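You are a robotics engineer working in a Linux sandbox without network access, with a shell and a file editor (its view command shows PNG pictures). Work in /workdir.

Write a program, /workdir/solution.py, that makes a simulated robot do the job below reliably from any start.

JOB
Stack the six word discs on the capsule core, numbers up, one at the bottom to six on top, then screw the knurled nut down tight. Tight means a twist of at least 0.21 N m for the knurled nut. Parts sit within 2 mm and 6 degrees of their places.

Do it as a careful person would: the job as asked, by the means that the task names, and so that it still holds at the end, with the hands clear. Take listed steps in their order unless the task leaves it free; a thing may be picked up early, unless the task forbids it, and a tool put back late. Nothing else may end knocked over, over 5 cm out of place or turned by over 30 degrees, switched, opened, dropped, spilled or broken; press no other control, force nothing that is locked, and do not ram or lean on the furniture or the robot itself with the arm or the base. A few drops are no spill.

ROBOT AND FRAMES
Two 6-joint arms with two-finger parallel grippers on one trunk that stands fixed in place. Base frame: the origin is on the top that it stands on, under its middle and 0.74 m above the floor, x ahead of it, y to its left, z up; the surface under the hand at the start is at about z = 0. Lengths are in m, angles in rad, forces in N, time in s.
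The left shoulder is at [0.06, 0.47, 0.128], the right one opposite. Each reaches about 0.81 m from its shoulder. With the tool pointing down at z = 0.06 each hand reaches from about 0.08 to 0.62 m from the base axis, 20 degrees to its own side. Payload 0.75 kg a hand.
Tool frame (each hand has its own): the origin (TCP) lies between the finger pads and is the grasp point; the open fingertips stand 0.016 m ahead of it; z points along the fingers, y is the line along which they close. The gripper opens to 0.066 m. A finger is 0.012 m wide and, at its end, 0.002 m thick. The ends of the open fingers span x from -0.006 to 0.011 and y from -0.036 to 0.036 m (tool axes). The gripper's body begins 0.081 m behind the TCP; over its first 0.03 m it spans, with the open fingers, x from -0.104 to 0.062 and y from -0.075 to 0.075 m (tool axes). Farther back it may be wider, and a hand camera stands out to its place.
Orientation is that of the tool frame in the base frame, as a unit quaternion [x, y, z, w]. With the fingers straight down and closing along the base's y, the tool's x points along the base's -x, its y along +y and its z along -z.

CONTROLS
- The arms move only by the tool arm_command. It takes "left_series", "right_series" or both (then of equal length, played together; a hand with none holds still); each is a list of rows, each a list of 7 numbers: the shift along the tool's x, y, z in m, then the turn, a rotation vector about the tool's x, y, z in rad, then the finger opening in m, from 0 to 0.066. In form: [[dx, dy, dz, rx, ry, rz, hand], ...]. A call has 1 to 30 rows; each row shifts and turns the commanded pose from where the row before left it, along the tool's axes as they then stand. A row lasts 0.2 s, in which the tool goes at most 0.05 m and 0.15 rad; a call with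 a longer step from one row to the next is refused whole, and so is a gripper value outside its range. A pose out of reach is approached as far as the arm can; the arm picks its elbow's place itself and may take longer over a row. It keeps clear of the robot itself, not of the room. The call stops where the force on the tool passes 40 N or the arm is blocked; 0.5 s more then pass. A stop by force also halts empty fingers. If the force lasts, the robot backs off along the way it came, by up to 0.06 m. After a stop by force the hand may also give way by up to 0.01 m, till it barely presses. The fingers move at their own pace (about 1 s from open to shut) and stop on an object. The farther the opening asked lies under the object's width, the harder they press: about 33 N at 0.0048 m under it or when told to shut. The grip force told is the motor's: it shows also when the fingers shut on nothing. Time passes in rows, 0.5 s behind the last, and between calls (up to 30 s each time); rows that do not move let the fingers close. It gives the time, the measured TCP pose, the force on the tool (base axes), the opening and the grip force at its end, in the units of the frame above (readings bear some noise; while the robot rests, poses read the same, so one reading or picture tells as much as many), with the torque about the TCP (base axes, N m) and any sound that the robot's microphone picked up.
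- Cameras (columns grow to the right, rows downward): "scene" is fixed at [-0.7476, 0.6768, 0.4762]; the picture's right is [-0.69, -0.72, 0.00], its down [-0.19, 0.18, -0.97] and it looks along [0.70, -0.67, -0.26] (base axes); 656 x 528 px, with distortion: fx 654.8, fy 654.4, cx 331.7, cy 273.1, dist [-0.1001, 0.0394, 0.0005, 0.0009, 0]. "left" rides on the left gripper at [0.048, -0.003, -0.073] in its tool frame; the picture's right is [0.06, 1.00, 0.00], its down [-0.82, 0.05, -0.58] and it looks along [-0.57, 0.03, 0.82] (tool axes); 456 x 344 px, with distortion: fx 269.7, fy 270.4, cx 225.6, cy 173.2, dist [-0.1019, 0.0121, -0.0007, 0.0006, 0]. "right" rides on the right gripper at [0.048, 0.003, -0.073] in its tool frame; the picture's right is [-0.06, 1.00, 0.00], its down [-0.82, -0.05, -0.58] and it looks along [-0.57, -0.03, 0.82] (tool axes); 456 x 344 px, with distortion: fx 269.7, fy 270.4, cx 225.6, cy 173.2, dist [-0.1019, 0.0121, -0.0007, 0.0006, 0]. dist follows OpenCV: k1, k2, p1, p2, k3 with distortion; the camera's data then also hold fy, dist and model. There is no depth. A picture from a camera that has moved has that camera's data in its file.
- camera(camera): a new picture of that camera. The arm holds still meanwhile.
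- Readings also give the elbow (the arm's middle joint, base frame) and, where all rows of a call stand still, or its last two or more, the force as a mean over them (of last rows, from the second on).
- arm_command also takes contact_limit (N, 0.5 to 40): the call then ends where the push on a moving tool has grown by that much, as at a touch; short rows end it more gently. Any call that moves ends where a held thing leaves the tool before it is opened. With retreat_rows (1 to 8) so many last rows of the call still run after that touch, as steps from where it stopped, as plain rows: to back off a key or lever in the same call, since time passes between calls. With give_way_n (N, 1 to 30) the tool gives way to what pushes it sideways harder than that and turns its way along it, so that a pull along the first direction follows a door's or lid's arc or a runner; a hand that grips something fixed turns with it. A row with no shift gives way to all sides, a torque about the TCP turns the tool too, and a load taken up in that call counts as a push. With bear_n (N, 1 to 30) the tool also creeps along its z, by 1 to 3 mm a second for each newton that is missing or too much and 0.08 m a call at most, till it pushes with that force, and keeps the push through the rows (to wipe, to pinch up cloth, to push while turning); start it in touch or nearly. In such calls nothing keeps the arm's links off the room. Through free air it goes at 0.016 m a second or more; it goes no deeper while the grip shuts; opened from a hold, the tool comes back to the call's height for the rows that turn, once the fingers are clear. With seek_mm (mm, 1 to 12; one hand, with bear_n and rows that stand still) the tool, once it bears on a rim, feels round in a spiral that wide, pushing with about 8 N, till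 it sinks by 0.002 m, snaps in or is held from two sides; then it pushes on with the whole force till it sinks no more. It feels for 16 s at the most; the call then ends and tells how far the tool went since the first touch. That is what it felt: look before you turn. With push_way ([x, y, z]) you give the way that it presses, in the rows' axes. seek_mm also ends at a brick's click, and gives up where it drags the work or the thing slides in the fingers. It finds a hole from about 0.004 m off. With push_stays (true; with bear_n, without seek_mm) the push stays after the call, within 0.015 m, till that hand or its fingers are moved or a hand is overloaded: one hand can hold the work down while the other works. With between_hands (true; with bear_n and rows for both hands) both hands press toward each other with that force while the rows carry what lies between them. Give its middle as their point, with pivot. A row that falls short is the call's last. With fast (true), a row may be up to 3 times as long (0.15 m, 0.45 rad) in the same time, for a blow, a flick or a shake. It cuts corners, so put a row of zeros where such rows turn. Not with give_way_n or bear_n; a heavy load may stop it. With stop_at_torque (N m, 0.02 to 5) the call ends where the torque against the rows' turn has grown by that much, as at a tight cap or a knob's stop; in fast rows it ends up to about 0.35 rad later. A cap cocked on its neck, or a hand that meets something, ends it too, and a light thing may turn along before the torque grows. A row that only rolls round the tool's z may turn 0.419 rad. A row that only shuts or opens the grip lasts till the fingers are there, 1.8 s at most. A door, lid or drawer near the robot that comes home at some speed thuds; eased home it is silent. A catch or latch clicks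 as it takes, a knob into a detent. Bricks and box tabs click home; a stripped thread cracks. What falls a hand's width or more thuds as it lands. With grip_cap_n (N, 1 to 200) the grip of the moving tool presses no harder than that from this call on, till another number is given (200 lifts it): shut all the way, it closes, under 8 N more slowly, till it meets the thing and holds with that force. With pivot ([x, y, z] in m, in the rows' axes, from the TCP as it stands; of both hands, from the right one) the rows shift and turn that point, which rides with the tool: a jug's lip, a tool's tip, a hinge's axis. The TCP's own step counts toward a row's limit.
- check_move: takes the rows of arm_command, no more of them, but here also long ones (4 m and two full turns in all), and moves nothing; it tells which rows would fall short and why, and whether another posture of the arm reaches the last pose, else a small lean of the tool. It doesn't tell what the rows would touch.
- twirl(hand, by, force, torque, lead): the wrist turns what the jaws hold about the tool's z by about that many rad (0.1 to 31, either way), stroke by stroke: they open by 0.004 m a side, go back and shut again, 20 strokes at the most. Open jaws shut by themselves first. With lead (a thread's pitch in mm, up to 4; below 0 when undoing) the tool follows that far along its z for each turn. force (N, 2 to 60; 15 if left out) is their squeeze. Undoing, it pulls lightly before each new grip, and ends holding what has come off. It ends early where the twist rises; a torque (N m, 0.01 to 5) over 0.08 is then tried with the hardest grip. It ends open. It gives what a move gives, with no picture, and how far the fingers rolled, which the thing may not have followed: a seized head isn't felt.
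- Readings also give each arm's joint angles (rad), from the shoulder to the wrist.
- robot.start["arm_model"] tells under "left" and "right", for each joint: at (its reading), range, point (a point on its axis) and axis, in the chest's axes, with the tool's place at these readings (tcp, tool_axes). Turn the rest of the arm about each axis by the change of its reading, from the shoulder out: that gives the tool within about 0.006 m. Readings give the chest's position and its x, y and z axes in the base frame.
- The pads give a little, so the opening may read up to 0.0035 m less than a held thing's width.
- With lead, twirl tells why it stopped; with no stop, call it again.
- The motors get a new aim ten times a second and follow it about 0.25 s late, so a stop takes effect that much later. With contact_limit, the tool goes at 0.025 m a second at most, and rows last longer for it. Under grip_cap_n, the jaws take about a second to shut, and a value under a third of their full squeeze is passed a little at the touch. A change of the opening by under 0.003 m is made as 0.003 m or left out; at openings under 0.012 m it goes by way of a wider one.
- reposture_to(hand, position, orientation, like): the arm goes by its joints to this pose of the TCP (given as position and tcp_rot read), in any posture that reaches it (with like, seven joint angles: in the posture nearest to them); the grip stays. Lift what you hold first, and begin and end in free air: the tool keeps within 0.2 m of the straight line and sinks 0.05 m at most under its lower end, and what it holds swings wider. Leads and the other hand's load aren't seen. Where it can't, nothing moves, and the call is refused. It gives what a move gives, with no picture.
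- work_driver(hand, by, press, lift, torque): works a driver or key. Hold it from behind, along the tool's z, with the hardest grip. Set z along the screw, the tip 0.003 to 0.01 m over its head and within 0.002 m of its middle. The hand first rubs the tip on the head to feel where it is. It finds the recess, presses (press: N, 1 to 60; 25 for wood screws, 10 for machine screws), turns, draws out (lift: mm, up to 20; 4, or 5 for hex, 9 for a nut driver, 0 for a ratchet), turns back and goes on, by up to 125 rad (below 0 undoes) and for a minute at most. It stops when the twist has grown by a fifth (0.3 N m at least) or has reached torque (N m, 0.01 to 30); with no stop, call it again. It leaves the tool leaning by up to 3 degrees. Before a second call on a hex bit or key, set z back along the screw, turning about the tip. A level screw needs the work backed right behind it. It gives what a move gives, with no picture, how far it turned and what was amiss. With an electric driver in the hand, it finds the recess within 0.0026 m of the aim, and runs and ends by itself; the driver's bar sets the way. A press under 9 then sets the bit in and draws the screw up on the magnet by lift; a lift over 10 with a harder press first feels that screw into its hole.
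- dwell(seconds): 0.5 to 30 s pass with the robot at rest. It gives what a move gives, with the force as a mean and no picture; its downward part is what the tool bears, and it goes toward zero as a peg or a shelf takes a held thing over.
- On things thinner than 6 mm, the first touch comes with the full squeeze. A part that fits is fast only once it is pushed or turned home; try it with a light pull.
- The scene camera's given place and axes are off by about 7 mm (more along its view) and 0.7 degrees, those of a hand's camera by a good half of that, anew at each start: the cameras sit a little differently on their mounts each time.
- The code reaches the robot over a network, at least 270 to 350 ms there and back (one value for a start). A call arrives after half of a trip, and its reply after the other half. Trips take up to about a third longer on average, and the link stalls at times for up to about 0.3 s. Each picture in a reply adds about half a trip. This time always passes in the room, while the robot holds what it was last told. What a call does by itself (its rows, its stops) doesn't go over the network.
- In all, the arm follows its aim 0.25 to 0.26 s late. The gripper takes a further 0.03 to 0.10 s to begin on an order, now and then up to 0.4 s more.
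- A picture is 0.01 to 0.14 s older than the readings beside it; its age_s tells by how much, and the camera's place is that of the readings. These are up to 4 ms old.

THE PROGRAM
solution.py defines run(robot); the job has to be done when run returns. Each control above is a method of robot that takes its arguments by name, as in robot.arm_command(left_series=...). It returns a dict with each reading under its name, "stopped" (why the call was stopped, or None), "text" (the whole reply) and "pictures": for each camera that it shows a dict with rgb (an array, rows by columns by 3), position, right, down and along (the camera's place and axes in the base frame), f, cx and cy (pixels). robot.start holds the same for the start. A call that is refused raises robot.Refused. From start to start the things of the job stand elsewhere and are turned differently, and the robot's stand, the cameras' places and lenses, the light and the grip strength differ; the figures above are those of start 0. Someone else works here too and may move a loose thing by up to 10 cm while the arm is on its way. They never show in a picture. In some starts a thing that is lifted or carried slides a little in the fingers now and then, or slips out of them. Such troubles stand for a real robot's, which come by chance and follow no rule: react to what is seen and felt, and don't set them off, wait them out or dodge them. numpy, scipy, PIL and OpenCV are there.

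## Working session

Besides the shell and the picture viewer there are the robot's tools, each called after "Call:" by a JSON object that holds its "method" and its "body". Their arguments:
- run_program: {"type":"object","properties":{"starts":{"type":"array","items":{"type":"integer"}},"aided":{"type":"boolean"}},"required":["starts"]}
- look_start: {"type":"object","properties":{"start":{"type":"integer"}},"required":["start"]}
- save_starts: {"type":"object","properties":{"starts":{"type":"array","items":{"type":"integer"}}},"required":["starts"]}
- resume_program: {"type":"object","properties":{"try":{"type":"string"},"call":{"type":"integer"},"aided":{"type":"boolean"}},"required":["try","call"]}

Start 0 reads:
time: 0.0
left_position: [0.3402, 0.0917, 0.2204]
left_tcp_rot: [0.003, 1.0, 0.007, -0.005]
left_contact_force: [0.0, 1.1, 0.2]
left_moment: [0.06, 0.03, 0.01]
left_finger_gap: 0.0661
left_grasp_force: 0.0
left_joint angles: [0.934, 0.422, 0.0, 1.007, 0.0, 1.731, 0.927]
left_elbow: [0.165, 0.3281, 0.3772]
right_position: [0.297, -0.1904, 0.2549]
right_tcp_rot: [-0.003, 1.0, -0.006, -0.004]
right_contact_force: [0.0, 0.5, -0.4]
right_moment: [0.01, 0.01, 0.01]
right_finger_gap: 0.0661
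right_grasp_force: 0.1
right_joint angles: [0.869, 0.038, 0.0, 1.436, -0.002, 1.682, 0.864]
right_elbow: [0.1061, -0.416, 0.426]
chest position: [-0.0001, -0.0002, 0.128]
chest axes: [[1.0, 0.0004, 0.0], [-0.0004, 1.0, 0.0], [0.0, 0.0, 1.0]]
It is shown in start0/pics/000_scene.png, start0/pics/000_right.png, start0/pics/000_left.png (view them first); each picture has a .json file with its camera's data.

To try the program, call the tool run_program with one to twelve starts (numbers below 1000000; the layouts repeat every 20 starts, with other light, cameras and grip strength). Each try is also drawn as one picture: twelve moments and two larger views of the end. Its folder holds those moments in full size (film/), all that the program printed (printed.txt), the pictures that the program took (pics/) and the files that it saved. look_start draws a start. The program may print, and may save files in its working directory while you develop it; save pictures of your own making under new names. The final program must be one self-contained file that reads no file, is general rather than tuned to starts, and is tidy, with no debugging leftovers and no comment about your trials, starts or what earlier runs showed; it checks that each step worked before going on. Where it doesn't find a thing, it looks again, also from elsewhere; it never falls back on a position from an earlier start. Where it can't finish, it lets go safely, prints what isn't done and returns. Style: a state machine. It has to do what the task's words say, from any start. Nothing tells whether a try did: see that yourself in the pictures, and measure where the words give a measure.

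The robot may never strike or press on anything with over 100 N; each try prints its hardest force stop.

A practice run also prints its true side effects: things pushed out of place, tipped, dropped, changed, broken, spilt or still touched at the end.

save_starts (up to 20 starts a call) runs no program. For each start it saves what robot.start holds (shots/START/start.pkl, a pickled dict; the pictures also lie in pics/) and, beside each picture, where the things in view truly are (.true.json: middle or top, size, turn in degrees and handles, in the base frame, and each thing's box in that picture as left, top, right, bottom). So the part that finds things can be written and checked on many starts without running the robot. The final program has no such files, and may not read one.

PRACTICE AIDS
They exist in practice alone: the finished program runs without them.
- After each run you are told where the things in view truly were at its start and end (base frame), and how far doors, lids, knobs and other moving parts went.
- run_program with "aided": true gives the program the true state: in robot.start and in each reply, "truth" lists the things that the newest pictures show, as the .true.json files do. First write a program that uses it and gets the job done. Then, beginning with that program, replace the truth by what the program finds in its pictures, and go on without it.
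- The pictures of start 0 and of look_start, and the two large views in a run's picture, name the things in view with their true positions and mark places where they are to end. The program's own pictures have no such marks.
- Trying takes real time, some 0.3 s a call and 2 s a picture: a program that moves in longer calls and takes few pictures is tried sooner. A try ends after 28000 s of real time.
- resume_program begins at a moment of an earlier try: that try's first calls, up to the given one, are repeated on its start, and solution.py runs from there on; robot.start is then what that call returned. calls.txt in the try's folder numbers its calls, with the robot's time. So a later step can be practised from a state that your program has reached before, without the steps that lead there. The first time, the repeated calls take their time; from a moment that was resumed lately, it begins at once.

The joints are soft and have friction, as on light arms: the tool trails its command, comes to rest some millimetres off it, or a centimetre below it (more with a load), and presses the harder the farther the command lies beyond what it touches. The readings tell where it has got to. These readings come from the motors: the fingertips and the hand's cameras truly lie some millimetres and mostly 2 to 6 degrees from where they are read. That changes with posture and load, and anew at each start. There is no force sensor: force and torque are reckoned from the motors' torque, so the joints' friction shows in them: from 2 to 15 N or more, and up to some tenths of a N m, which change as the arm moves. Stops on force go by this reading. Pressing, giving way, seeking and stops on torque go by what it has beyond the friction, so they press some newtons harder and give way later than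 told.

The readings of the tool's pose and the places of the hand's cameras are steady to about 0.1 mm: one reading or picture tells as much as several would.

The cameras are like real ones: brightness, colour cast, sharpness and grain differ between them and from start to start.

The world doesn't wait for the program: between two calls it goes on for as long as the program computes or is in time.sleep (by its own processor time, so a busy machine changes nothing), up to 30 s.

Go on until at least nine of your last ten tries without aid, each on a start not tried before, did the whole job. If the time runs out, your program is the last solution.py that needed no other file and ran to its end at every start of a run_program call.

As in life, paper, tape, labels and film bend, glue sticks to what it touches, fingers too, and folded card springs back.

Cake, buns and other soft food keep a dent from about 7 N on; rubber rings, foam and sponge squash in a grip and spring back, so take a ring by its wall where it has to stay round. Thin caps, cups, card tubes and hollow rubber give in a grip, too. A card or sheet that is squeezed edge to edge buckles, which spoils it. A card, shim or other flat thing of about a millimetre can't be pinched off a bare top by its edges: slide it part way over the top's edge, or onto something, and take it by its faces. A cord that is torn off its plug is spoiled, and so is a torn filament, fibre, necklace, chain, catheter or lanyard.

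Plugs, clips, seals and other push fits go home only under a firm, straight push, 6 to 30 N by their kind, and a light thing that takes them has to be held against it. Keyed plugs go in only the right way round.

```bash
cd /workdir; ls -laR . | head -50; cat start0/pics/*.json; nproc; free -g; python3 -V; pip list 2>/dev/null
```

```text
.:
total 16
drwxr-xr-x  4 agent agent 4096 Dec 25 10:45 .
drwxr-xr-x 22 root  root  4096 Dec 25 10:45 ..
drwxr-xr-x  2 agent agent 4096 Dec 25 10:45 pics
drwxr-xr-x  3 agent agent 4096 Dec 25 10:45 start0

./pics:
total 8
drwxr-xr-x 2 agent agent 4096 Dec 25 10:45 .
drwxr-xr-x 4 agent agent 4096 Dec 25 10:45 ..

./start0:
total 12
drwxr-xr-x 3 agent agent 4096 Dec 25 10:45 .
drwxr-xr-x 4 agent agent 4096 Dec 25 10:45 ..
drwxr-xr-x 2 agent agent 4096 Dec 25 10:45 pics

./start0/pics:
total 888
drwxr-xr-x 2 agent agent   4096 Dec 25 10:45 .
drwxr-xr-x 3 agent agent   4096 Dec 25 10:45 ..
-rw-r--r-- 1 agent agent    274 Jan  1  1970 000_left.json
-rw-r--r-- 1 agent agent 191901 Jan  1  1970 000_left.png
-rw-r--r-- 1 agent agent    280 Jan  1  1970 000_right.json
-rw-r--r-- 1 agent agent 232267 Jan  1  1970 000_right.png
-rw-r--r-- 1 agent agent    277 Jan  1  1970 000_scene.json
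-rw-r--r-- 1 agent agent 461280 Jan  1  1970 000_scene.png
{"position": [0.2932, 0.0878, 0.2934], "right": [-0.0546, 0.9985, 0.0121], "down": [0.822, 0.0381, 0.5683], "along": [0.5669, 0.041, -0.8227], "f": 269.7, "cx": 225.6, "cy": 173.2, "fy": 270.4, "dist": [-0.1019, 0.0121, -0.0007, 0.0006, 0], "model": "radial", "age_s": 0.05}{"position": [0.2507, -0.1871, 0.3293], "right": [0.0556, 0.9983, -0.0147], "down": [0.8211, -0.0373, 0.5697], "along": [0.5682, -0.0438, -0.8217], "f": 269.7, "cx": 225.6, "cy": 173.2, "fy": 270.4, "dist": [-0.1019, 0.0121, -0.0007, 0.0006, 0], "model": "radial", "age_s": 0.047}{"position": [-0.7476, 0.6768, 0.4762], "right": [-0.6942, -0.7197, 0.0], "down": [-0.1861, 0.1795, -0.966], "along": [0.6953, -0.6706, -0.2585], "f": 654.8, "cx": 331.7, "cy": 273.1, "fy": 654.4, "dist": [-0.1001, 0.0394, 0.0005, 0.0009, 0], "model": "radial", "age_s": 0.089}2
               total        used        free      shared  buff/cache   available
Mem:               3           0           3           0           0           3
Swap:              0           0           0
Python 3.13.15
```

View /workdir/start0/pics/000_scene.png

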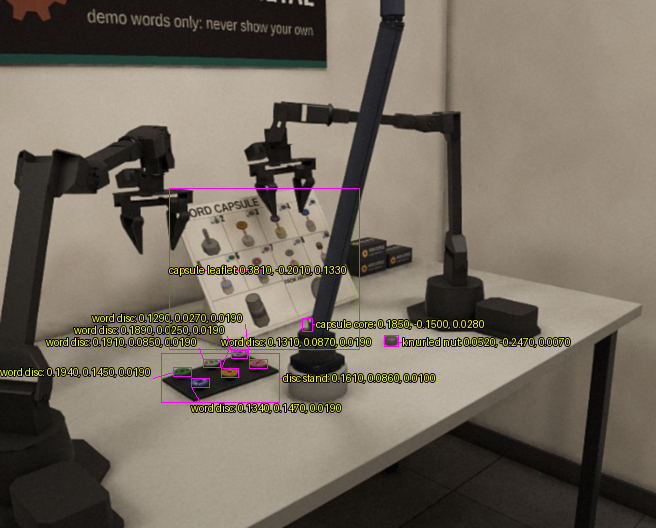

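View /workdir/start0/pics/000_left.png

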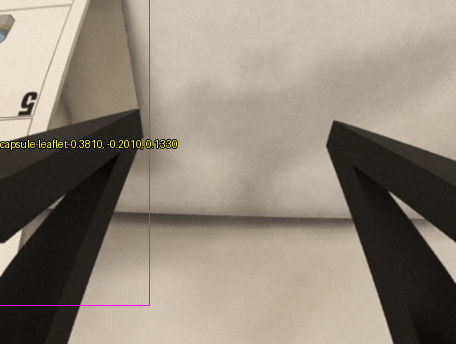

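View /workdir/start0/pics/000_right.png

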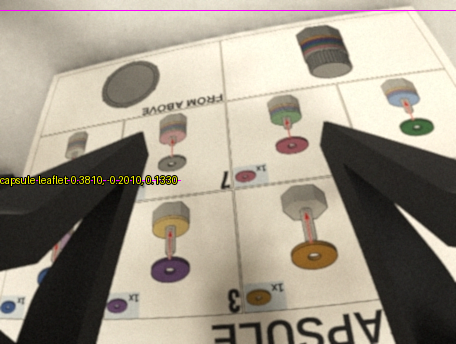

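Call:
{"method": "save_starts", "body": {"starts": [0,1,2,3,4,5,6,7,8,9,10,11,12,13,14,15,16,17,18,19]}}

```text
shots/0: start.pkl, pics/000_scene.true.json, pics/000_right.true.json, pics/000_left.true.json
shots/1: start.pkl, pics/000_scene.true.json, pics/000_right.true.json, pics/000_left.true.json
shots/2: start.pkl, pics/000_scene.true.json, pics/000_right.true.json, pics/000_left.true.json
shots/3: start.pkl, pics/000_scene.true.json, pics/000_right.true.json, pics/000_left.true.json
shots/4: start.pkl, pics/000_scene.true.json, pics/000_right.true.json, pics/000_left.true.json
shots/5: start.pkl, pics/000_scene.true.json, pics/000_right.true.json, pics/000_left.true.json
shots/6: start.pkl, pics/000_scene.true.json, pics/000_right.true.json, pics/000_left.true.json
shots/7: start.pkl, pics/000_scene.true.json, pics/000_right.true.json, pics/000_left.true.json
shots/8: start.pkl, pics/000_scene.true.json, pics/000_right.true.json, pics/000_left.true.json
shots/9: start.pkl, pics/000_scene.true.json, pics/000_right.true.json, pics/000_left.true.json
shots/10: start.pkl, pics/000_scene.true.json, pics/000_right.true.json, pics/000_left.true.json
shots/11: start.pkl, pics/000_scene.true.json, pics/000_right.true.json, pics/000_left.true.json
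shots/12: start.pkl, pics/000_scene.true.json, pics/000_right.true.json, pics/000_left.true.json
shots/13: start.pkl, pics/000_scene.true.json, pics/000_right.true.json, pics/000_left.true.json
shots/14: start.pkl, pics/000_scene.true.json, pics/000_right.true.json, pics/000_left.true.json
shots/15: start.pkl, pics/000_scene.true.json, pics/000_right.true.json, pics/000_left.true.json
shots/16: start.pkl, pics/000_scene.true.json, pics/000_right.true.json, pics/000_left.true.json
shots/17: start.pkl, pics/000_scene.true.json, pics/000_right.true.json, pics/000_left.true.json
shots/18: start.pkl, pics/000_scene.true.json, pics/000_right.true.json, pics/000_left.true.json
shots/19: start.pkl, pics/000_scene.true.json, pics/000_right.true.json, pics/000_left.true.json
```

Call:
{"method": "look_start", "body": {"start": 1}}

```text
time: 0.0
left_position: [0.4114, 0.3461, 0.2217]
left_tcp_rot: [0.001, 1.0, 0.003, -0.007]
left_contact_force: [-0.1, 0.4, -0.1]
left_moment: [0.01, 0.03, -0.04]
left_finger_gap: 0.066
left_grasp_force: 0.0
left_joint angles: [0.339, 0.054, 0.0, 1.525, 0.0, 1.576, 0.335]
left_elbow: [0.1319, 0.4449, 0.4241]
right_position: [0.3484, -0.0582, 0.22]
right_tcp_rot: [-0.002, 1.0, -0.006, -0.004]
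right_contact_force: [-1.1, 0.3, -0.7]
right_moment: [-0.02, -0.01, -0.02]
right_finger_gap: 0.066
right_grasp_force: 0.1
right_joint angles: [0.96, 0.585, 0.0, 0.737, 0.0, 1.838, 0.956]
right_elbow: [0.1829, -0.2941, 0.3451]
chest position: [-0.0, 0.0001, 0.1279]
chest axes: [[1.0, 0.0, 0.0], [0.0, 1.0, 0.0], [0.0, 0.0, 1.0]]
pictures: runs/002_start1/pics/000_scene.png, runs/002_start1/pics/000_right.png, runs/002_start1/pics/000_left.png
```

```bash
cd /workdir; cat shots/0/pics/000_scene.true.json; echo; ls shots/0/pics; python3 -c "
import pickle
d=pickle.load(open('shots/0/start.pkl','rb'))
for k,v in d.items():
    if k=='pictures':
        for c,p in v.items(): print(c,{a:(b if a!='rgb' else b.shape) for a,b in p.items()})
    else: print(k,v)
"; python3 -c "
import numpy, scipy, cv2, PIL; print(numpy.__version__, scipy.__version__, cv2.__version__, PIL.__version__)
try:
  import matplotlib; print('mpl')
except Exception as e: print(e)
try:
  import torch
except Exception as e: print(e)
"; which gcc g++ cc
```

```text
{"time_s": 0.0, "things": [{"name": "word disc", "centre": [0.131, 0.087, 0.019], "size": [0.03, 0.03, 0.003], "yaw": -76.0, "tilt": 0, "foot_top_z": [0.017, 0.02], "box": [221, 368, 238, 377]}, {"name": "word disc", "centre": [0.189, 0.025, 0.019], "size": [0.03, 0.03, 0.003], "yaw": -94.0, "tilt": 0, "foot_top_z": [0.017, 0.02], "box": [231, 350, 247, 358]}, {"name": "word disc", "centre": [0.134, 0.147, 0.019], "size": [0.03, 0.03, 0.003], "yaw": -85.0, "tilt": 0, "foot_top_z": [0.017, 0.02], "box": [191, 378, 209, 387]}, {"name": "word disc", "centre": [0.194, 0.145, 0.019], "size": [0.03, 0.03, 0.003], "yaw": -112.0, "tilt": 0, "foot_top_z": [0.017, 0.02], "box": [173, 367, 191, 376]}, {"name": "word disc", "centre": [0.129, 0.027, 0.019], "size":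 [0.03, 0.03, 0.003], "yaw": -67.0, "tilt": 0, "foot_top_z": [0.017, 0.02], "box": [249, 359, 267, 368]}, {"name": "word disc", "centre": [0.191, 0.085, 0.019], "size": [0.03, 0.03, 0.003], "yaw": -103.0, "tilt": 0, "foot_top_z": [0.017, 0.02], "box": [203, 359, 220, 367]}, {"name": "knurled nut", "centre": [0.052, -0.247, 0.007], "size": [0.028, 0.028, 0.014], "yaw": 82.0, "tilt": 0, "foot_top_z": [0.0, 0.014], "box": [384, 335, 398, 346]}, {"name": "capsule leaflet", "centre": [0.381, -0.201, 0.133], "size": [0.42, 0.193, 0.265], "yaw": -85.0, "tilt": 0, "foot_top_z": [0.0, 0.265], "box": [169, 188, 359, 349]}, {"name": "capsule core", "centre": [0.185, -0.15, 0.028], "size": [0.027, 0.031, 0.04], "yaw": -90.0, "tilt": 0, "foot_top_z": [0.008, 0.048], "box": [302, 318, 312, 331]}, {"name": "disc stand", "centre": [0.161, 0.086, 0.01], "size": [0.176, 0.112, 0.02], "yaw": -92.0, "tilt": 0, "foot_top_z": [0.0, 0.02], "box": [161, 353, 279, 402]}]}
000_left.json
000_left.png
000_left.true.json
000_right.json
000_right.png
000_right.true.json
000_scene.json
000_scene.png
000_scene.true.json
stopped None
text time: 0.0
left_position: [0.3402, 0.0917, 0.2204]
left_tcp_rot: [0.003, 1.0, 0.007, -0.005]
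left_contact_force: [0.0, 1.1, 0.2]
left_moment: [0.06, 0.03, 0.01]
left_finger_gap: 0.0661
left_grasp_force: 0.0
left_joint angles: [0.934, 0.422, 0.0, 1.007, 0.0, 1.731, 0.927]
left_elbow: [0.165, 0.3281, 0.3772]
right_position: [0.297, -0.1904, 0.2549]
right_tcp_rot: [-0.003, 1.0, -0.006, -0.004]
right_contact_force: [0.0, 0.5, -0.4]
right_moment: [0.01, 0.01, 0.01]
right_finger_gap: 0.0661
right_grasp_force: 0.1
right_joint angles: [0.869, 0.038, 0.0, 1.436, -0.002, 1.682, 0.864]
right_elbow: [0.1061, -0.416, 0.426]
chest position: [-0.0001, -0.0002, 0.128]
chest axes: [[1.0, 0.0004, 0.0], [-0.0004, 1.0, 0.0], [0.0, 0.0, 1.0]]
time 0.0
left_position [0.3402, 0.0917, 0.2204]
left_tcp_rot [0.003, 1.0, 0.007, -0.005]
left_contact_force [0.0, 1.1, 0.2]
left_moment [0.06, 0.03, 0.01]
left_finger_gap 0.0661
left_grasp_force 0.0
left_joint angles [0.934, 0.422, 0.0, 1.007, 0.0, 1.731, 0.927]
left_elbow [0.165, 0.3281, 0.3772]
right_position [0.297, -0.1904, 0.2549]
right_tcp_rot [-0.003, 1.0, -0.006, -0.004]
right_contact_force [0.0, 0.5, -0.4]
right_moment [0.01, 0.01, 0.01]
right_finger_gap 0.0661
right_grasp_force 0.1
right_joint angles [0.869, 0.038, 0.0, 1.436, -0.002, 1.682, 0.864]
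right_elbow [0.1061, -0.416, 0.426]
chest position [-0.0001, -0.0002, 0.128]
chest axes [[1.0, 0.0004, 0.0], [-0.0004, 1.0, 0.0], [0.0, 0.0, 1.0]]
scene {'position': array([-0.7476,  0.6768,  0.4762]), 'right': array([-0.6942, -0.7197,  0.    ]), 'down': array([-0.1861,  0.1795, -0.966 ]), 'along': array([ 0.6953, -0.6706, -0.2585]), 'f': 654.8, 'cx': 331.7, 'cy': 273.1, 'fy': 654.4, 'dist': array([-0.1001,  0.0394,  0.0005,  0.0009,  0.    ]), 'model': 'radial', 'age_s': 0.089, 'rgb': (528, 656, 3)}
right {'position': array([ 0.2507, -0.1871,  0.3293]), 'right': array([ 0.0556,  0.9983, -0.0147]), 'down': array([ 0.8211, -0.0373,  0.5697]), 'along': array([ 0.5682, -0.0438, -0.8217]), 'f': 269.7, 'cx': 225.6, 'cy': 173.2, 'fy': 270.4, 'dist': array([-0.1019,  0.0121, -0.0007,  0.0006,  0.    ]), 'model': 'radial', 'age_s': 0.047, 'rgb': (344, 456, 3)}
left {'position': array([0.2932, 0.0878, 0.2934]), 'right': array([-0.0546,  0.9985,  0.0121]), 'down': array([0.822 , 0.0381, 0.5683]), 'along': array([ 0.5669,  0.041 , -0.8227]), 'f': 269.7, 'cx': 225.6, 'cy': 173.2, 'fy': 270.4, 'dist': array([-0.1019,  0.0121, -0.0007,  0.0006,  0.    ]), 'model': 'radial', 'age_s': 0.05, 'rgb': (344, 456, 3)}
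arm_model {'left': {'at': [0.93288, 0.42167, 0.0, 1.00636, 0.0007, 1.73084, 0.92729], 'range': [[-3.05433, 3.05433], [-1.81514, 1.22173], [0.0, 0.0], [0.03491, 3.10669], [-3.05433, 3.05433], [-1.8326, 2.19911], [-3.05433, 3.05433]], 'point': [[0.06, 0.47, -0.048], [0.06, 0.47, 0.0], [0.06, 0.47, 0.0], [0.1655, 0.3277, 0.2494], [0.2833, 0.1687, 0.2779], [0.3423, 0.0892, 0.2921], [0.3412, 0.0906, 0.1874]], 'axis': [[0.0, 0.0, -1.0], [0.8034, 0.5955, 0.0], [0.0, 0.0, 0.0], [0.8034, 0.5955, 0.0], [-0.5894, 0.7952, -0.1423], [0.8034, 0.5954, -0.0007], [0.0108, -0.0134, 0.9999]], 'slides': [False, False, False, False, False, False, False], 'tcp': [0.3402, 0.0918, 0.0924], 'tool_axes': [[-0.9999, 0.0049, 0.01], [0.005, 0.9999, 0.0133], [-0.01, 0.0134, -0.9999]]}, 'right': {'at': [0.86848, 0.0377, 0.0, 1.43623, -0.0014, 1.68285, 0.86307], 'range': [[-3.05433, 3.05433], [-1.81514, 1.22173], [0.0, 0.0], [0.03491, 3.10669], [-3.05433, 3.05433], [-1.8326, 2.19911], [-3.05433, 3.05433]], 'point': [[0.06, -0.47, -0.048], [0.06, -0.47, 0.0], [0.06, -0.47, 0.0], [0.1057, -0.416, 0.2976], [0.2343, -0.264, 0.3169], [0.2986, -0.188, 0.3266], [0.2977, -0.1893, 0.2219]], 'axis': [[0.0, 0.0, 1.0], [-0.7633, 0.646, 0.0], [0.0, 0.0, 0.0], [-0.7633, 0.646, 0.0], [0.643, 0.7597, 0.0968], [-0.7632, 0.6461, -0.0013], [-0.0087, -0.0124, -0.9999]], 'slides': [False, False, False, False, False, False, False], 'tcp': [0.297, -0.1905, 0.1269], 'tool_axes': [[-1.0, -0.0044, 0.008], [-0.0045, 0.9999, -0.0124], [-0.0079, -0.0124, -0.9999]]}}
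2.3.5 1.16.1 4.12.0 12.3.0
No module named 'matplotlib'
No module named 'torch'which: no gcc in (/usr/local/sbin:/usr/local/bin:/usr/sbin:/usr/bin:/sbin:/bin)
which: no g++ in (/usr/local/sbin:/usr/local/bin:/usr/sbin:/usr/bin:/sbin:/bin)
which: no cc in (/usr/local/sbin:/usr/local/bin:/usr/sbin:/usr/bin:/sbin:/bin)
```

View /workdir/runs/002_start1/pics/000_scene.png

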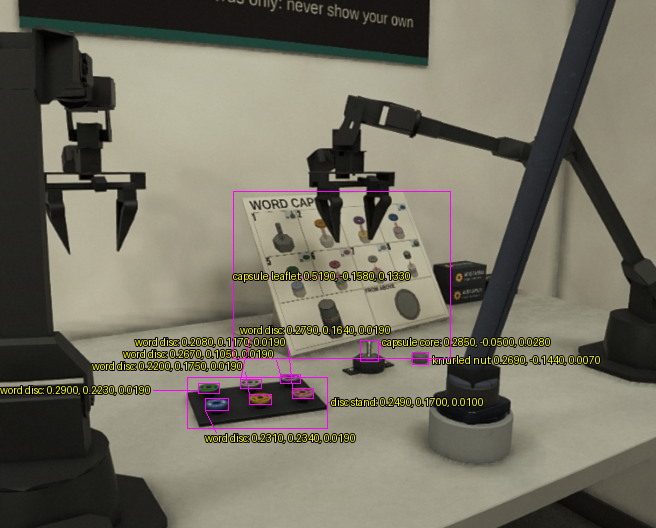

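```bash
cd /workdir; mkdir -p dev; cat > dev/lay.py <<'E'
import json,pickle,numpy as np,cv2
ims=[]
for s in range(20):
    d=pickle.load(open(f'shots/{s}/start.pkl','rb'))
    t=json.load(open(f'shots/{s}/pics/000_scene.true.json'))['things']
    print('---',s,'L',d['left_position'],'R',d['right_position'],'cam',d['pictures']['scene']['position'],d['pictures']['scene']['f'],d['pictures']['scene']['rgb'].shape, d['pictures']['left']['f'], d['pictures']['left']['rgb'].shape)
    for x in t:
        if x['name']!='word disc': print('   ',x['name'],x['centre'],x['yaw'],x['size'],x['box'])
    print('    discs',[(x['centre'][:2],x['yaw'],x['tilt']) for x in t if x['name']=='word disc'])
    ims.append(cv2.resize(d['pictures']['scene']['rgb'][:,:,::-1],(656,528)))
for k in range(0,20,4):
    cv2.imwrite(f'dev/sc{k}.png',np.vstack([np.hstack(ims[k:k+2]),np.hstack(ims[k+2:k+4])]))
E
python3 dev/lay.py
```

```text
--- 0 L [0.3402, 0.0917, 0.2204] R [0.297, -0.1904, 0.2549] cam [-0.7476  0.6768  0.4762] 654.8 (528, 656, 3) 269.7 (344, 456, 3)
    knurled nut [0.052, -0.247, 0.007] 82.0 [0.028, 0.028, 0.014] [384, 335, 398, 346]
    capsule leaflet [0.381, -0.201, 0.133] -85.0 [0.42, 0.193, 0.265] [169, 188, 359, 349]
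    capsule core [0.185, -0.15, 0.028] -90.0 [0.027, 0.031, 0.04] [302, 318, 312, 331]
    disc stand [0.161, 0.086, 0.01] -92.0 [0.176, 0.112, 0.02] [161, 353, 279, 402]
    discs [([0.131, 0.087], -76.0, 0), ([0.189, 0.025], -94.0, 0), ([0.134, 0.147], -85.0, 0), ([0.194, 0.145], -112.0, 0), ([0.129, 0.027], -67.0, 0), ([0.191, 0.085], -103.0, 0)]
--- 1 L [0.4114, 0.3461, 0.2217] R [0.3484, -0.0582, 0.22] cam [-0.505   0.5103  0.3451] 618.1 (528, 656, 3) 269.7 (344, 456, 3)
    knurled nut [0.269, -0.144, 0.007] 97.0 [0.028, 0.028, 0.014] [412, 352, 428, 364]
    capsule core [0.285, -0.05, 0.028] -90.0 [0.027, 0.031, 0.04] [360, 340, 378, 361]
    capsule leaflet [0.519, -0.158, 0.133] -82.0 [0.42, 0.193, 0.265] [233, 191, 450, 358]
    disc stand [0.249, 0.17, 0.01] -101.0 [0.176, 0.112, 0.02] [187, 377, 327, 428]
    discs [([0.22, 0.175], -85.0, 0), ([0.267, 0.105], -103.0, 0), ([0.231, 0.234], -94.0, 0), ([0.29, 0.223], -121.0, 0), ([0.208, 0.117], -76.0, 0), ([0.279, 0.164], -112.0, 0)]
--- 2 L [0.3126, 0.3833, 0.3007] R [0.2889, 0.0003, 0.2198] cam [-0.3412 -0.5083  1.0192] 654.8 (528, 656, 3) 269.7 (344, 456, 3)
    knurled nut [0.141, -0.074, 0.007] 158.0 [0.028, 0.028, 0.014] [415, 413, 431, 431]
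    capsule leaflet [0.376, 0.049, 0.133] -94.0 [0.42, 0.193, 0.265] [377, 158, 606, 422]
    capsule core [0.185, 0.0, 0.028] -90.0 [0.027, 0.031, 0.04] [408, 369, 424, 386]
    disc stand [0.139, 0.187, 0.01] -92.0 [0.176, 0.112, 0.02] [292, 294, 387, 375]
    discs [([0.109, 0.188], -76.0, 0), ([0.167, 0.126], -94.0, 0), ([0.111, 0.248], -85.0, 0), ([0.171, 0.246], -112.0, 0), ([0.107, 0.128], -67.0, 0), ([0.169, 0.186], -103.0, 0)]
--- 3 L [0.3818, 0.4038, 0.2682] R [0.3958, -0.471, 0.2034] cam [-0.0973  0.7852  0.5367] 597.3 (528, 656, 3) 269.7 (344, 456, 3)
    knurled nut [0.231, -0.139, 0.007] -151.0 [0.028, 0.028, 0.014] [392, 270, 406, 284]Traceback (most recent call last):
  File "/workdir/dev/lay.py", line 8, in <module>
    if x['name']!='word disc': print('   ',x['name'],x['centre'],x['yaw'],x['size'],x['box'])
                                                                                    ~^^^^^^^
KeyError: 'box'
```

```bash
cd /workdir; sed -i "s/x\['box'\])/x.get('box'))/" dev/lay.py; python3 dev/lay.py | cut -c1-230
```

```text
--- 0 L [0.3402, 0.0917, 0.2204] R [0.297, -0.1904, 0.2549] cam [-0.7476  0.6768  0.4762] 654.8 (528, 656, 3) 269.7 (344, 456, 3)
    knurled nut [0.052, -0.247, 0.007] 82.0 [0.028, 0.028, 0.014] [384, 335, 398, 346]
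    capsule leaflet [0.381, -0.201, 0.133] -85.0 [0.42, 0.193, 0.265] [169, 188, 359, 349]
    capsule core [0.185, -0.15, 0.028] -90.0 [0.027, 0.031, 0.04] [302, 318, 312, 331]
    disc stand [0.161, 0.086, 0.01] -92.0 [0.176, 0.112, 0.02] [161, 353, 279, 402]
    discs [([0.131, 0.087], -76.0, 0), ([0.189, 0.025], -94.0, 0), ([0.134, 0.147], -85.0, 0), ([0.194, 0.145], -112.0, 0), ([0.129, 0.027], -67.0, 0), ([0.191, 0.085], -103.0, 0)]
--- 1 L [0.4114, 0.3461, 0.2217] R [0.3484, -0.0582, 0.22] cam [-0.505   0.5103  0.3451] 618.1 (528, 656, 3) 269.7 (344, 456, 3)
    knurled nut [0.269, -0.144, 0.007] 97.0 [0.028, 0.028, 0.014] [412, 352, 428, 364]
    capsule core [0.285, -0.05, 0.028] -90.0 [0.027, 0.031, 0.04] [360, 340, 378, 361]
    capsule leaflet [0.519, -0.158, 0.133] -82.0 [0.42, 0.193, 0.265] [233, 191, 450, 358]
    disc stand [0.249, 0.17, 0.01] -101.0 [0.176, 0.112, 0.02] [187, 377, 327, 428]
    discs [([0.22, 0.175], -85.0, 0), ([0.267, 0.105], -103.0, 0), ([0.231, 0.234], -94.0, 0), ([0.29, 0.223], -121.0, 0), ([0.208, 0.117], -76.0, 0), ([0.279, 0.164], -112.0, 0)]
--- 2 L [0.3126, 0.3833, 0.3007] R [0.2889, 0.0003, 0.2198] cam [-0.3412 -0.5083  1.0192] 654.8 (528, 656, 3) 269.7 (344, 456, 3)
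    knurled nut [0.141, -0.074, 0.007] 158.0 [0.028, 0.028, 0.014] [415, 413, 431, 431]
    capsule leaflet [0.376, 0.049, 0.133] -94.0 [0.42, 0.193, 0.265] [377, 158, 606, 422]
    capsule core [0.185, 0.0, 0.028] -90.0 [0.027, 0.031, 0.04] [408, 369, 424, 386]
    disc stand [0.139, 0.187, 0.01] -92.0 [0.176, 0.112, 0.02] [292, 294, 387, 375]
    discs [([0.109, 0.188], -76.0, 0), ([0.167, 0.126], -94.0, 0), ([0.111, 0.248], -85.0, 0), ([0.171, 0.246], -112.0, 0), ([0.107, 0.128], -67.0, 0), ([0.169, 0.186], -103.0, 0)]
--- 3 L [0.3818, 0.4038, 0.2682] R [0.3958, -0.471, 0.2034] cam [-0.0973  0.7852  0.5367] 597.3 (528, 656, 3) 269.7 (344, 456, 3)
    knurled nut [0.231, -0.139, 0.007] -151.0 [0.028, 0.028, 0.014] [392, 270, 406, 284]
    boxed capsule kit [0.523, -0.417, 0.066] -89.0 [0.11, 0.07, 0.044] None
    boxed capsule kit [0.527, -0.42, 0.022] -90.0 [0.11, 0.07, 0.044] None
    boxed capsule kit [0.532, -0.543, 0.022] -88.0 [0.11, 0.07, 0.044] None
    disc stand [0.255, 0.247, 0.01] -72.0 [0.176, 0.112, 0.02] [216, 352, 313, 448]
    capsule leaflet [0.464, 0.116, 0.133] -86.0 [0.42, 0.193, 0.265] [62, 145, 317, 405]
    discs [([0.227, 0.238], -56.0, 0), ([0.302, 0.199], -74.0, 0), ([0.208, 0.295], -65.0, 0), ([0.265, 0.314], -92.0, 0), ([0.245, 0.181], -47.0, 0), ([0.284, 0.256], -83.0, 0)]
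--- 4 L [0.3254, 0.1354, 0.2519] R [0.366, -0.1999, 0.2214] cam [-0.1635  0.5708  0.407 ] 631.5 (528, 656, 3) 269.7 (344, 456, 3)
    knurled nut [0.253, -0.286, 0.007] -116.0 [0.028, 0.028, 0.014] [363, 300, 381, 314]
    capsule core [0.285, -0.1, 0.028] -90.0 [0.027, 0.031, 0.04] [283, 320, 303, 344]
    capsule leaflet [0.508, -0.033, 0.133] -87.0 [0.42, 0.193, 0.265] [28, 139, 273, 422]
    disc stand [0.25, 0.107, 0.01] -88.0 [0.176, 0.112, 0.02] [128, 384, 302, 489]
    discs [([0.22, 0.106], -72.0, 0), ([0.281, 0.048], -90.0, 0), ([0.218, 0.166], -81.0, 0), ([0.278, 0.168], -108.0, 0), ([0.221, 0.046], -63.0, 0), ([0.28, 0.108], -99.0, 0)]
--- 5 L [0.2872, 0.0213, 0.2195] R [0.2903, -0.3007, 0.3102] cam [-0.2634  0.4298  0.4857] 654.8 (528, 656, 3) 269.7 (344, 456, 3)
    knurled nut [0.372, -0.236, 0.007] 162.0 [0.028, 0.028, 0.014] [291, 298, 308, 313]
    disc stand [0.234, -0.007, 0.01] -60.0 [0.176, 0.112, 0.02] [183, 362, 314, 461]
    capsule core [0.285, -0.15, 0.028] -90.0 [0.027, 0.031, 0.04] [292, 318, 313, 343]
    capsule leaflet [0.525, -0.24, 0.133] -97.0 [0.42, 0.193, 0.265] [89, 109, 361, 344]
    discs [([0.208, -0.022], -44.0, 0), ([0.29, -0.045], -62.0, 0), ([0.179, 0.03], -53.0, 0), ([0.231, 0.06], -80.0, 0), ([0.238, -0.074], -35.0, 0), ([0.26, 0.008], -71.0, 0)]
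--- 6 L [0.3172, 0.1547, 0.2447] R [0.3377, -0.1009, 0.2205] cam [-0.2986  0.5798  0.432 ] 652.9 (528, 656, 3) 269.7 (344, 456, 3)
    knurled nut [0.19, -0.129, 0.007] 6.0 [0.028, 0.028, 0.014] [379, 354, 398, 370]
    capsule core [0.285, -0.05, 0.028] -90.0 [0.027, 0.031, 0.04] [293, 336, 313, 360]
    capsule leaflet [0.46, 0.062, 0.133] -87.0 [0.42, 0.193, 0.265] [24, 160, 304, 444]
    disc stand [0.223, 0.091, 0.01] -114.0 [0.176, 0.112, 0.02] [184, 382, 347, 462]
    discs [([0.196, 0.103], -98.0, 0), ([0.226, 0.024], -116.0, 0), ([0.221, 0.158], -107.0, 0), ([0.276, 0.133], -134.0, 0), ([0.171, 0.049], -89.0, 0), ([0.251, 0.079], -125.0, 0)]
--- 7 L [0.3307, 0.1212, 0.221] R [0.3226, -0.1413, 0.2206] cam [-0.2322  0.6169  0.3663] 654.8 (528, 656, 3) 269.7 (344, 456, 3)
    knurled nut [0.238, -0.355, 0.007] -22.0 [0.028, 0.028, 0.014] [428, 304, 445, 317]
    capsule core [0.235, -0.1, 0.028] -90.0 [0.027, 0.031, 0.04] [347, 331, 367, 355]
    disc stand [0.227, 0.12, 0.01] -83.0 [0.176, 0.112, 0.02] [166, 385, 335, 477]
    capsule leaflet [0.484, -0.015, 0.133] -100.0 [0.42, 0.193, 0.265] [84, 157, 332, 409]
    discs [([0.197, 0.117], -67.0, 0), ([0.264, 0.064], -85.0, 0), ([0.19, 0.176], -76.0, 0), ([0.25, 0.184], -103.0, 0), ([0.204, 0.057], -58.0, 0), ([0.257, 0.124], -94.0, 0)]
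--- 8 L [0.3969, 0.252, 0.2211] R [0.3481, -0.0594, 0.2195] cam [-0.2319  0.6462  0.4313] 654.8 (528, 656, 3) 269.7 (344, 456, 3)
    knurled nut [0.287, -0.267, 0.007] 88.0 [0.028, 0.028, 0.014] [387, 288, 403, 301]
    capsule leaflet [0.446, 0.008, 0.133] -98.0 [0.42, 0.193, 0.265] [109, 148, 352, 408]
    capsule core [0.235, -0.05, 0.028] -90.0 [0.027, 0.031, 0.04] [341, 324, 360, 348]
    disc stand [0.211, 0.169, 0.01] -109.0 [0.176, 0.112, 0.02] [174, 389, 354, 487]
    discs [([0.183, 0.178], -93.0, 0), ([0.22, 0.102], -111.0, 0), ([0.202, 0.235], -102.0, 0), ([0.258, 0.216], -129.0, 0), ([0.163, 0.121], -84.0, 0), ([0.239, 0.159], -120.0, 0)]
--- 9 L [0.2954, 0.1946, 0.296] R [0.2855, -0.0419, 0.2616] cam [-0.2287  0.6344  0.4642] 654.8 (528, 656, 3) 269.7 (344, 456, 3)
    knurled nut [0.258, -0.238, 0.007] -11.0 [0.028, 0.028, 0.014] [374, 296, 391, 309]
    capsule core [0.335, -0.05, 0.028] -90.0 [0.027, 0.031, 0.04] [269, 308, 287, 331]
    disc stand [0.24, 0.157, 0.01] -113.0 [0.176, 0.112, 0.02] [151, 377, 318, 469]
    capsule leaflet [0.561, -0.092, 0.133] -87.0 [0.42, 0.193, 0.265] [85, 127, 305, 358]
    discs [([0.213, 0.169], -97.0, 0), ([0.244, 0.09], -115.0, 0), ([0.236, 0.224], -106.0, 0), ([0.291, 0.2], -133.0, 0), ([0.189, 0.114], -88.0, 0), ([0.268, 0.145], -124.0, 0)]
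--- 10 L [0.3374, 0.1027, 0.2513] R [0.3206, -0.1472, 0.2478] cam [-0.2156  0.6506  0.3231] 654.8 (528, 656, 3) 269.7 (344, 456, 3)
    knurled nut [0.241, -0.335, 0.007] -27.0 [0.028, 0.028, 0.014] [363, 318, 379, 331]
    capsule leaflet [0.429, -0.099, 0.133] -99.0 [0.42, 0.193, 0.265] [83, 171, 327, 404]
    capsule core [0.235, -0.05, 0.028] -90.0 [0.027, 0.031, 0.04] [275, 346, 296, 371]
    disc stand [0.178, 0.117, 0.01] -74.0 [0.176, 0.112, 0.02] [166, 396, 316, 482]
    discs [([0.149, 0.109], -58.0, 0), ([0.223, 0.067], -76.0, 0), ([0.133, 0.166], -67.0, 0), ([0.19, 0.183], -94.0, 0), ([0.166, 0.051], -49.0, 0), ([0.207, 0.125], -85.0, 0)]
--- 11 L [0.3027, 0.1827, 0.2942] R [0.3303, -0.1219, 0.2211] cam [-0.5159  0.7913  0.5748] 654.8 (528, 656, 3) 269.7 (344, 456, 3)
    knurled nut [0.355, -0.138, 0.007] 91.0 [0.028, 0.028, 0.014] [315, 308, 328, 318]
    capsule core [0.335, -0.05, 0.028] -90.0 [0.027, 0.031, 0.04] [292, 310, 306, 327]
    capsule leaflet [0.542, -0.071, 0.133] -78.0 [0.42, 0.193, 0.265] [149, 165, 326, 349]
    disc stand [0.239, 0.092, 0.01] -110.0 [0.176, 0.112, 0.02] [222, 348, 340, 401]
    discs [([0.211, 0.102], -94.0, 0), ([0.247, 0.025], -112.0, 0), ([0.232, 0.159], -103.0, 0), ([0.288, 0.138], -130.0, 0), ([0.19, 0.046], -85.0, 0), ([0.267, 0.082], -121.0, 0)]
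--- 12 L [0.3642, 0.2038, 0.2216] R [0.3356, -0.1094, 0.2204] cam [-0.3344  0.616   0.3392] 654.8 (528, 656, 3) 269.7 (344, 456, 3)
    knurled nut [0.193, -0.114, 0.007] 125.0 [0.028, 0.028, 0.014] [383, 360, 402, 375]
    capsule core [0.285, -0.1, 0.028] -90.0 [0.027, 0.031, 0.04] [329, 331, 348, 352]
    capsule leaflet [0.492, 0.011, 0.133] -97.0 [0.42, 0.193, 0.265] [53, 177, 333, 403]
    disc stand [0.184, 0.096, 0.01] -109.0 [0.176, 0.112, 0.02] [214, 387, 382, 456]
    discs [([0.155, 0.106], -93.0, 0), ([0.192, 0.03], -111.0, 0), ([0.175, 0.163], -102.0, 0), ([0.232, 0.143], -129.0, 0), ([0.135, 0.05], -84.0, 0), ([0.212, 0.087], -120.0, 0)]
--- 13 L [0.3215, 0.2678, 0.2992] R [0.2891, 0.0036, 0.2196] cam [-0.234   0.6808  0.5113] 654.8 (528, 656, 3) 269.7 (344, 456, 3)
    knurled nut [0.173, -0.083, 0.007] -179.0 [0.028, 0.028, 0.014] [331, 326, 349, 343]
    capsule core [0.285, 0.05, 0.028] -90.0 [0.027, 0.031, 0.04] [219, 331, 239, 356]
    capsule leaflet [0.476, -0.021, 0.133] -87.0 [0.42, 0.193, 0.265] [23, 124, 275, 391]
    disc stand [0.174, 0.132, 0.01] -88.0 [0.176, 0.112, 0.02] [184, 370, 331, 469]
    discs [([0.144, 0.131], -72.0, 0), ([0.206, 0.073], -90.0, 0), ([0.142, 0.191], -81.0, 0), ([0.202, 0.193], -108.0, 0), ([0.146, 0.071], -63.0, 0), ([0.204, 0.133], -99.0, 0)]
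--- 14 L [0.3382, 0.2453, 0.2221] R [0.2882, -0.0181, 0.2195] cam [-0.4751  0.5089  0.4626] 544.2 (528, 656, 3) 269.7 (344, 456, 3)
    knurled nut [0.072, -0.201, 0.007] 11.0 [0.028, 0.028, 0.014] [405, 323, 421, 336]
    capsule core [0.235, 0.0, 0.028] -90.0 [0.027, 0.031, 0.04] [264, 314, 281, 334]
    capsule leaflet [0.429, 0.072, 0.133] -85.0 [0.42, 0.193, 0.265] [42, 168, 293, 378]
    disc stand [0.138, 0.138, 0.01] -72.0 [0.176, 0.112, 0.02] [173, 356, 301, 433]
    discs [([0.11, 0.128], -56.0, 0), ([0.185, 0.089], -74.0, 0), ([0.091, 0.186], -65.0, 0), ([0.148, 0.204], -92.0, 0), ([0.128, 0.071], -47.0, 0), ([0.167, 0.147], -83.0, 0)]
--- 15 L [0.3119, 0.1669, 0.283] R [0.3316, -0.1211, 0.2456] cam [-0.2119  0.6656  0.4797] 646.9 (528, 656, 3) 269.7 (344, 456, 3)
    knurled nut [0.234, -0.331, 0.007] -26.0 [0.028, 0.028, 0.014] [330, 264, 345, 276]
    capsule leaflet [0.411, -0.169, 0.133] -100.0 [0.42, 0.193, 0.265] [70, 116, 322, 355]
    capsule core [0.185, -0.1, 0.028] -90.0 [0.027, 0.031, 0.04] [295, 304, 313, 327]
    disc stand [0.16, 0.153, 0.01] -122.0 [0.176, 0.112, 0.02] [140, 382, 315, 484]
    discs [([0.134, 0.168], -106.0, 0), ([0.154, 0.086], -124.0, 0), ([0.166, 0.22], -115.0, 0), ([0.217, 0.188], -142.0, 0), ([0.103, 0.117], -97.0, 0), ([0.186, 0.137], -133.0, 0)]
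--- 16 L [0.3196, 0.1497, 0.278] R [0.3376, -0.1011, 0.2207] cam [-0.3081 -0.6118  0.4532] 561.8 (528, 656, 3) 269.7 (344, 456, 3)
    knurled nut [0.33, -0.16, 0.007] -115.0 [0.028, 0.028, 0.014] [473, 385, 492, 403]
    capsule core [0.285, -0.05, 0.028] -90.0 [0.027, 0.031, 0.04] [401, 352, 420, 373]
    capsule leaflet [0.519, -0.08, 0.133] -94.0 [0.42, 0.193, 0.265] [399, 184, 666, 403]
    disc stand [0.16, 0.111, 0.01] -86.0 [0.176, 0.112, 0.02] [243, 338, 350, 396]
    discs [([0.13, 0.109], -70.0, 0), ([0.194, 0.053], -88.0, 0), ([0.126, 0.168], -79.0, 0), ([0.186, 0.173], -106.0, 0), ([0.134, 0.049], -61.0, 0), ([0.19, 0.113], -97.0, 0)]
--- 17 L [0.3417, 0.0873, 0.2522] R [0.3122, -0.1645, 0.2219] cam [-0.3236  0.4611  0.4848] 614.4 (528, 656, 3) 269.7 (344, 456, 3)
    knurled nut [0.22, -0.28, 0.007] 87.0 [0.028, 0.028, 0.014] [365, 280, 381, 296]
    capsule leaflet [0.415, 0.0, 0.133] -75.0 [0.42, 0.193, 0.265] [-12, 115, 283, 417]
    capsule core [0.185, -0.1, 0.028] -90.0 [0.027, 0.031, 0.04] [306, 315, 327, 339]
    disc stand [0.148, 0.099, 0.01] -75.0 [0.176, 0.112, 0.02] [142, 370, 305, 493]
    discs [([0.119, 0.091], -59.0, 0), ([0.193, 0.049], -77.0, 0), ([0.103, 0.149], -68.0, 0), ([0.161, 0.165], -95.0, 0), ([0.135, 0.033], -50.0, 0), ([0.177, 0.107], -86.0, 0)]
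--- 18 L [0.3267, 0.1319, 0.221] R [0.3119, -0.1661, 0.2888] cam [-0.1733  0.596   0.3006] 654.8 (528, 656, 3) 269.7 (344, 456, 3)
    knurled nut [0.222, -0.153, 0.007] -108.0 [0.028, 0.028, 0.014] [353, 348, 374, 364]
    disc stand [0.249, 0.043, 0.01] -109.0 [0.176, 0.112, 0.02] [168, 370, 352, 447]
    capsule core [0.335, -0.15, 0.028] -90.0 [0.027, 0.031, 0.04] [284, 315, 303, 338]
    capsule leaflet [0.571, -0.2, 0.133] -102.0 [0.42, 0.193, 0.265] [51, 155, 321, 361]
    discs [([0.221, 0.053], -93.0, 0), ([0.258, -0.023], -111.0, 0), ([0.24, 0.11], -102.0, 0), ([0.297, 0.09], -129.0, 0), ([0.202, -0.004], -84.0, 0), ([0.278, 0.034], -120.0, 0)]
--- 19 L [0.3685, 0.1961, 0.221] R [0.3246, -0.1366, 0.2213] cam [-0.287  -0.5716  0.4936] 625.2 (528, 656, 3) 269.7 (344, 456, 3)
    knurled nut [0.305, -0.142, 0.007] 78.0 [0.028, 0.028, 0.014] [448, 398, 470, 418]
    capsule core [0.335, -0.05, 0.028] -90.0 [0.027, 0.031, 0.04] [413, 348, 434, 372]
    capsule leaflet [0.512, -0.065, 0.133] -89.0 [0.42, 0.193, 0.265] [370, 158, 615, 423]
    disc stand [0.224, 0.08, 0.01] -98.0 [0.176, 0.112, 0.02] [251, 337, 374, 408]
    discs [([0.194, 0.084], -82.0, 0), ([0.244, 0.016], -100.0, 0), ([0.203, 0.143], -91.0, 0), ([0.262, 0.134], -118.0, 0), ([0.185, 0.025], -73.0, 0), ([0.253, 0.075], -109.0, 0)]
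```

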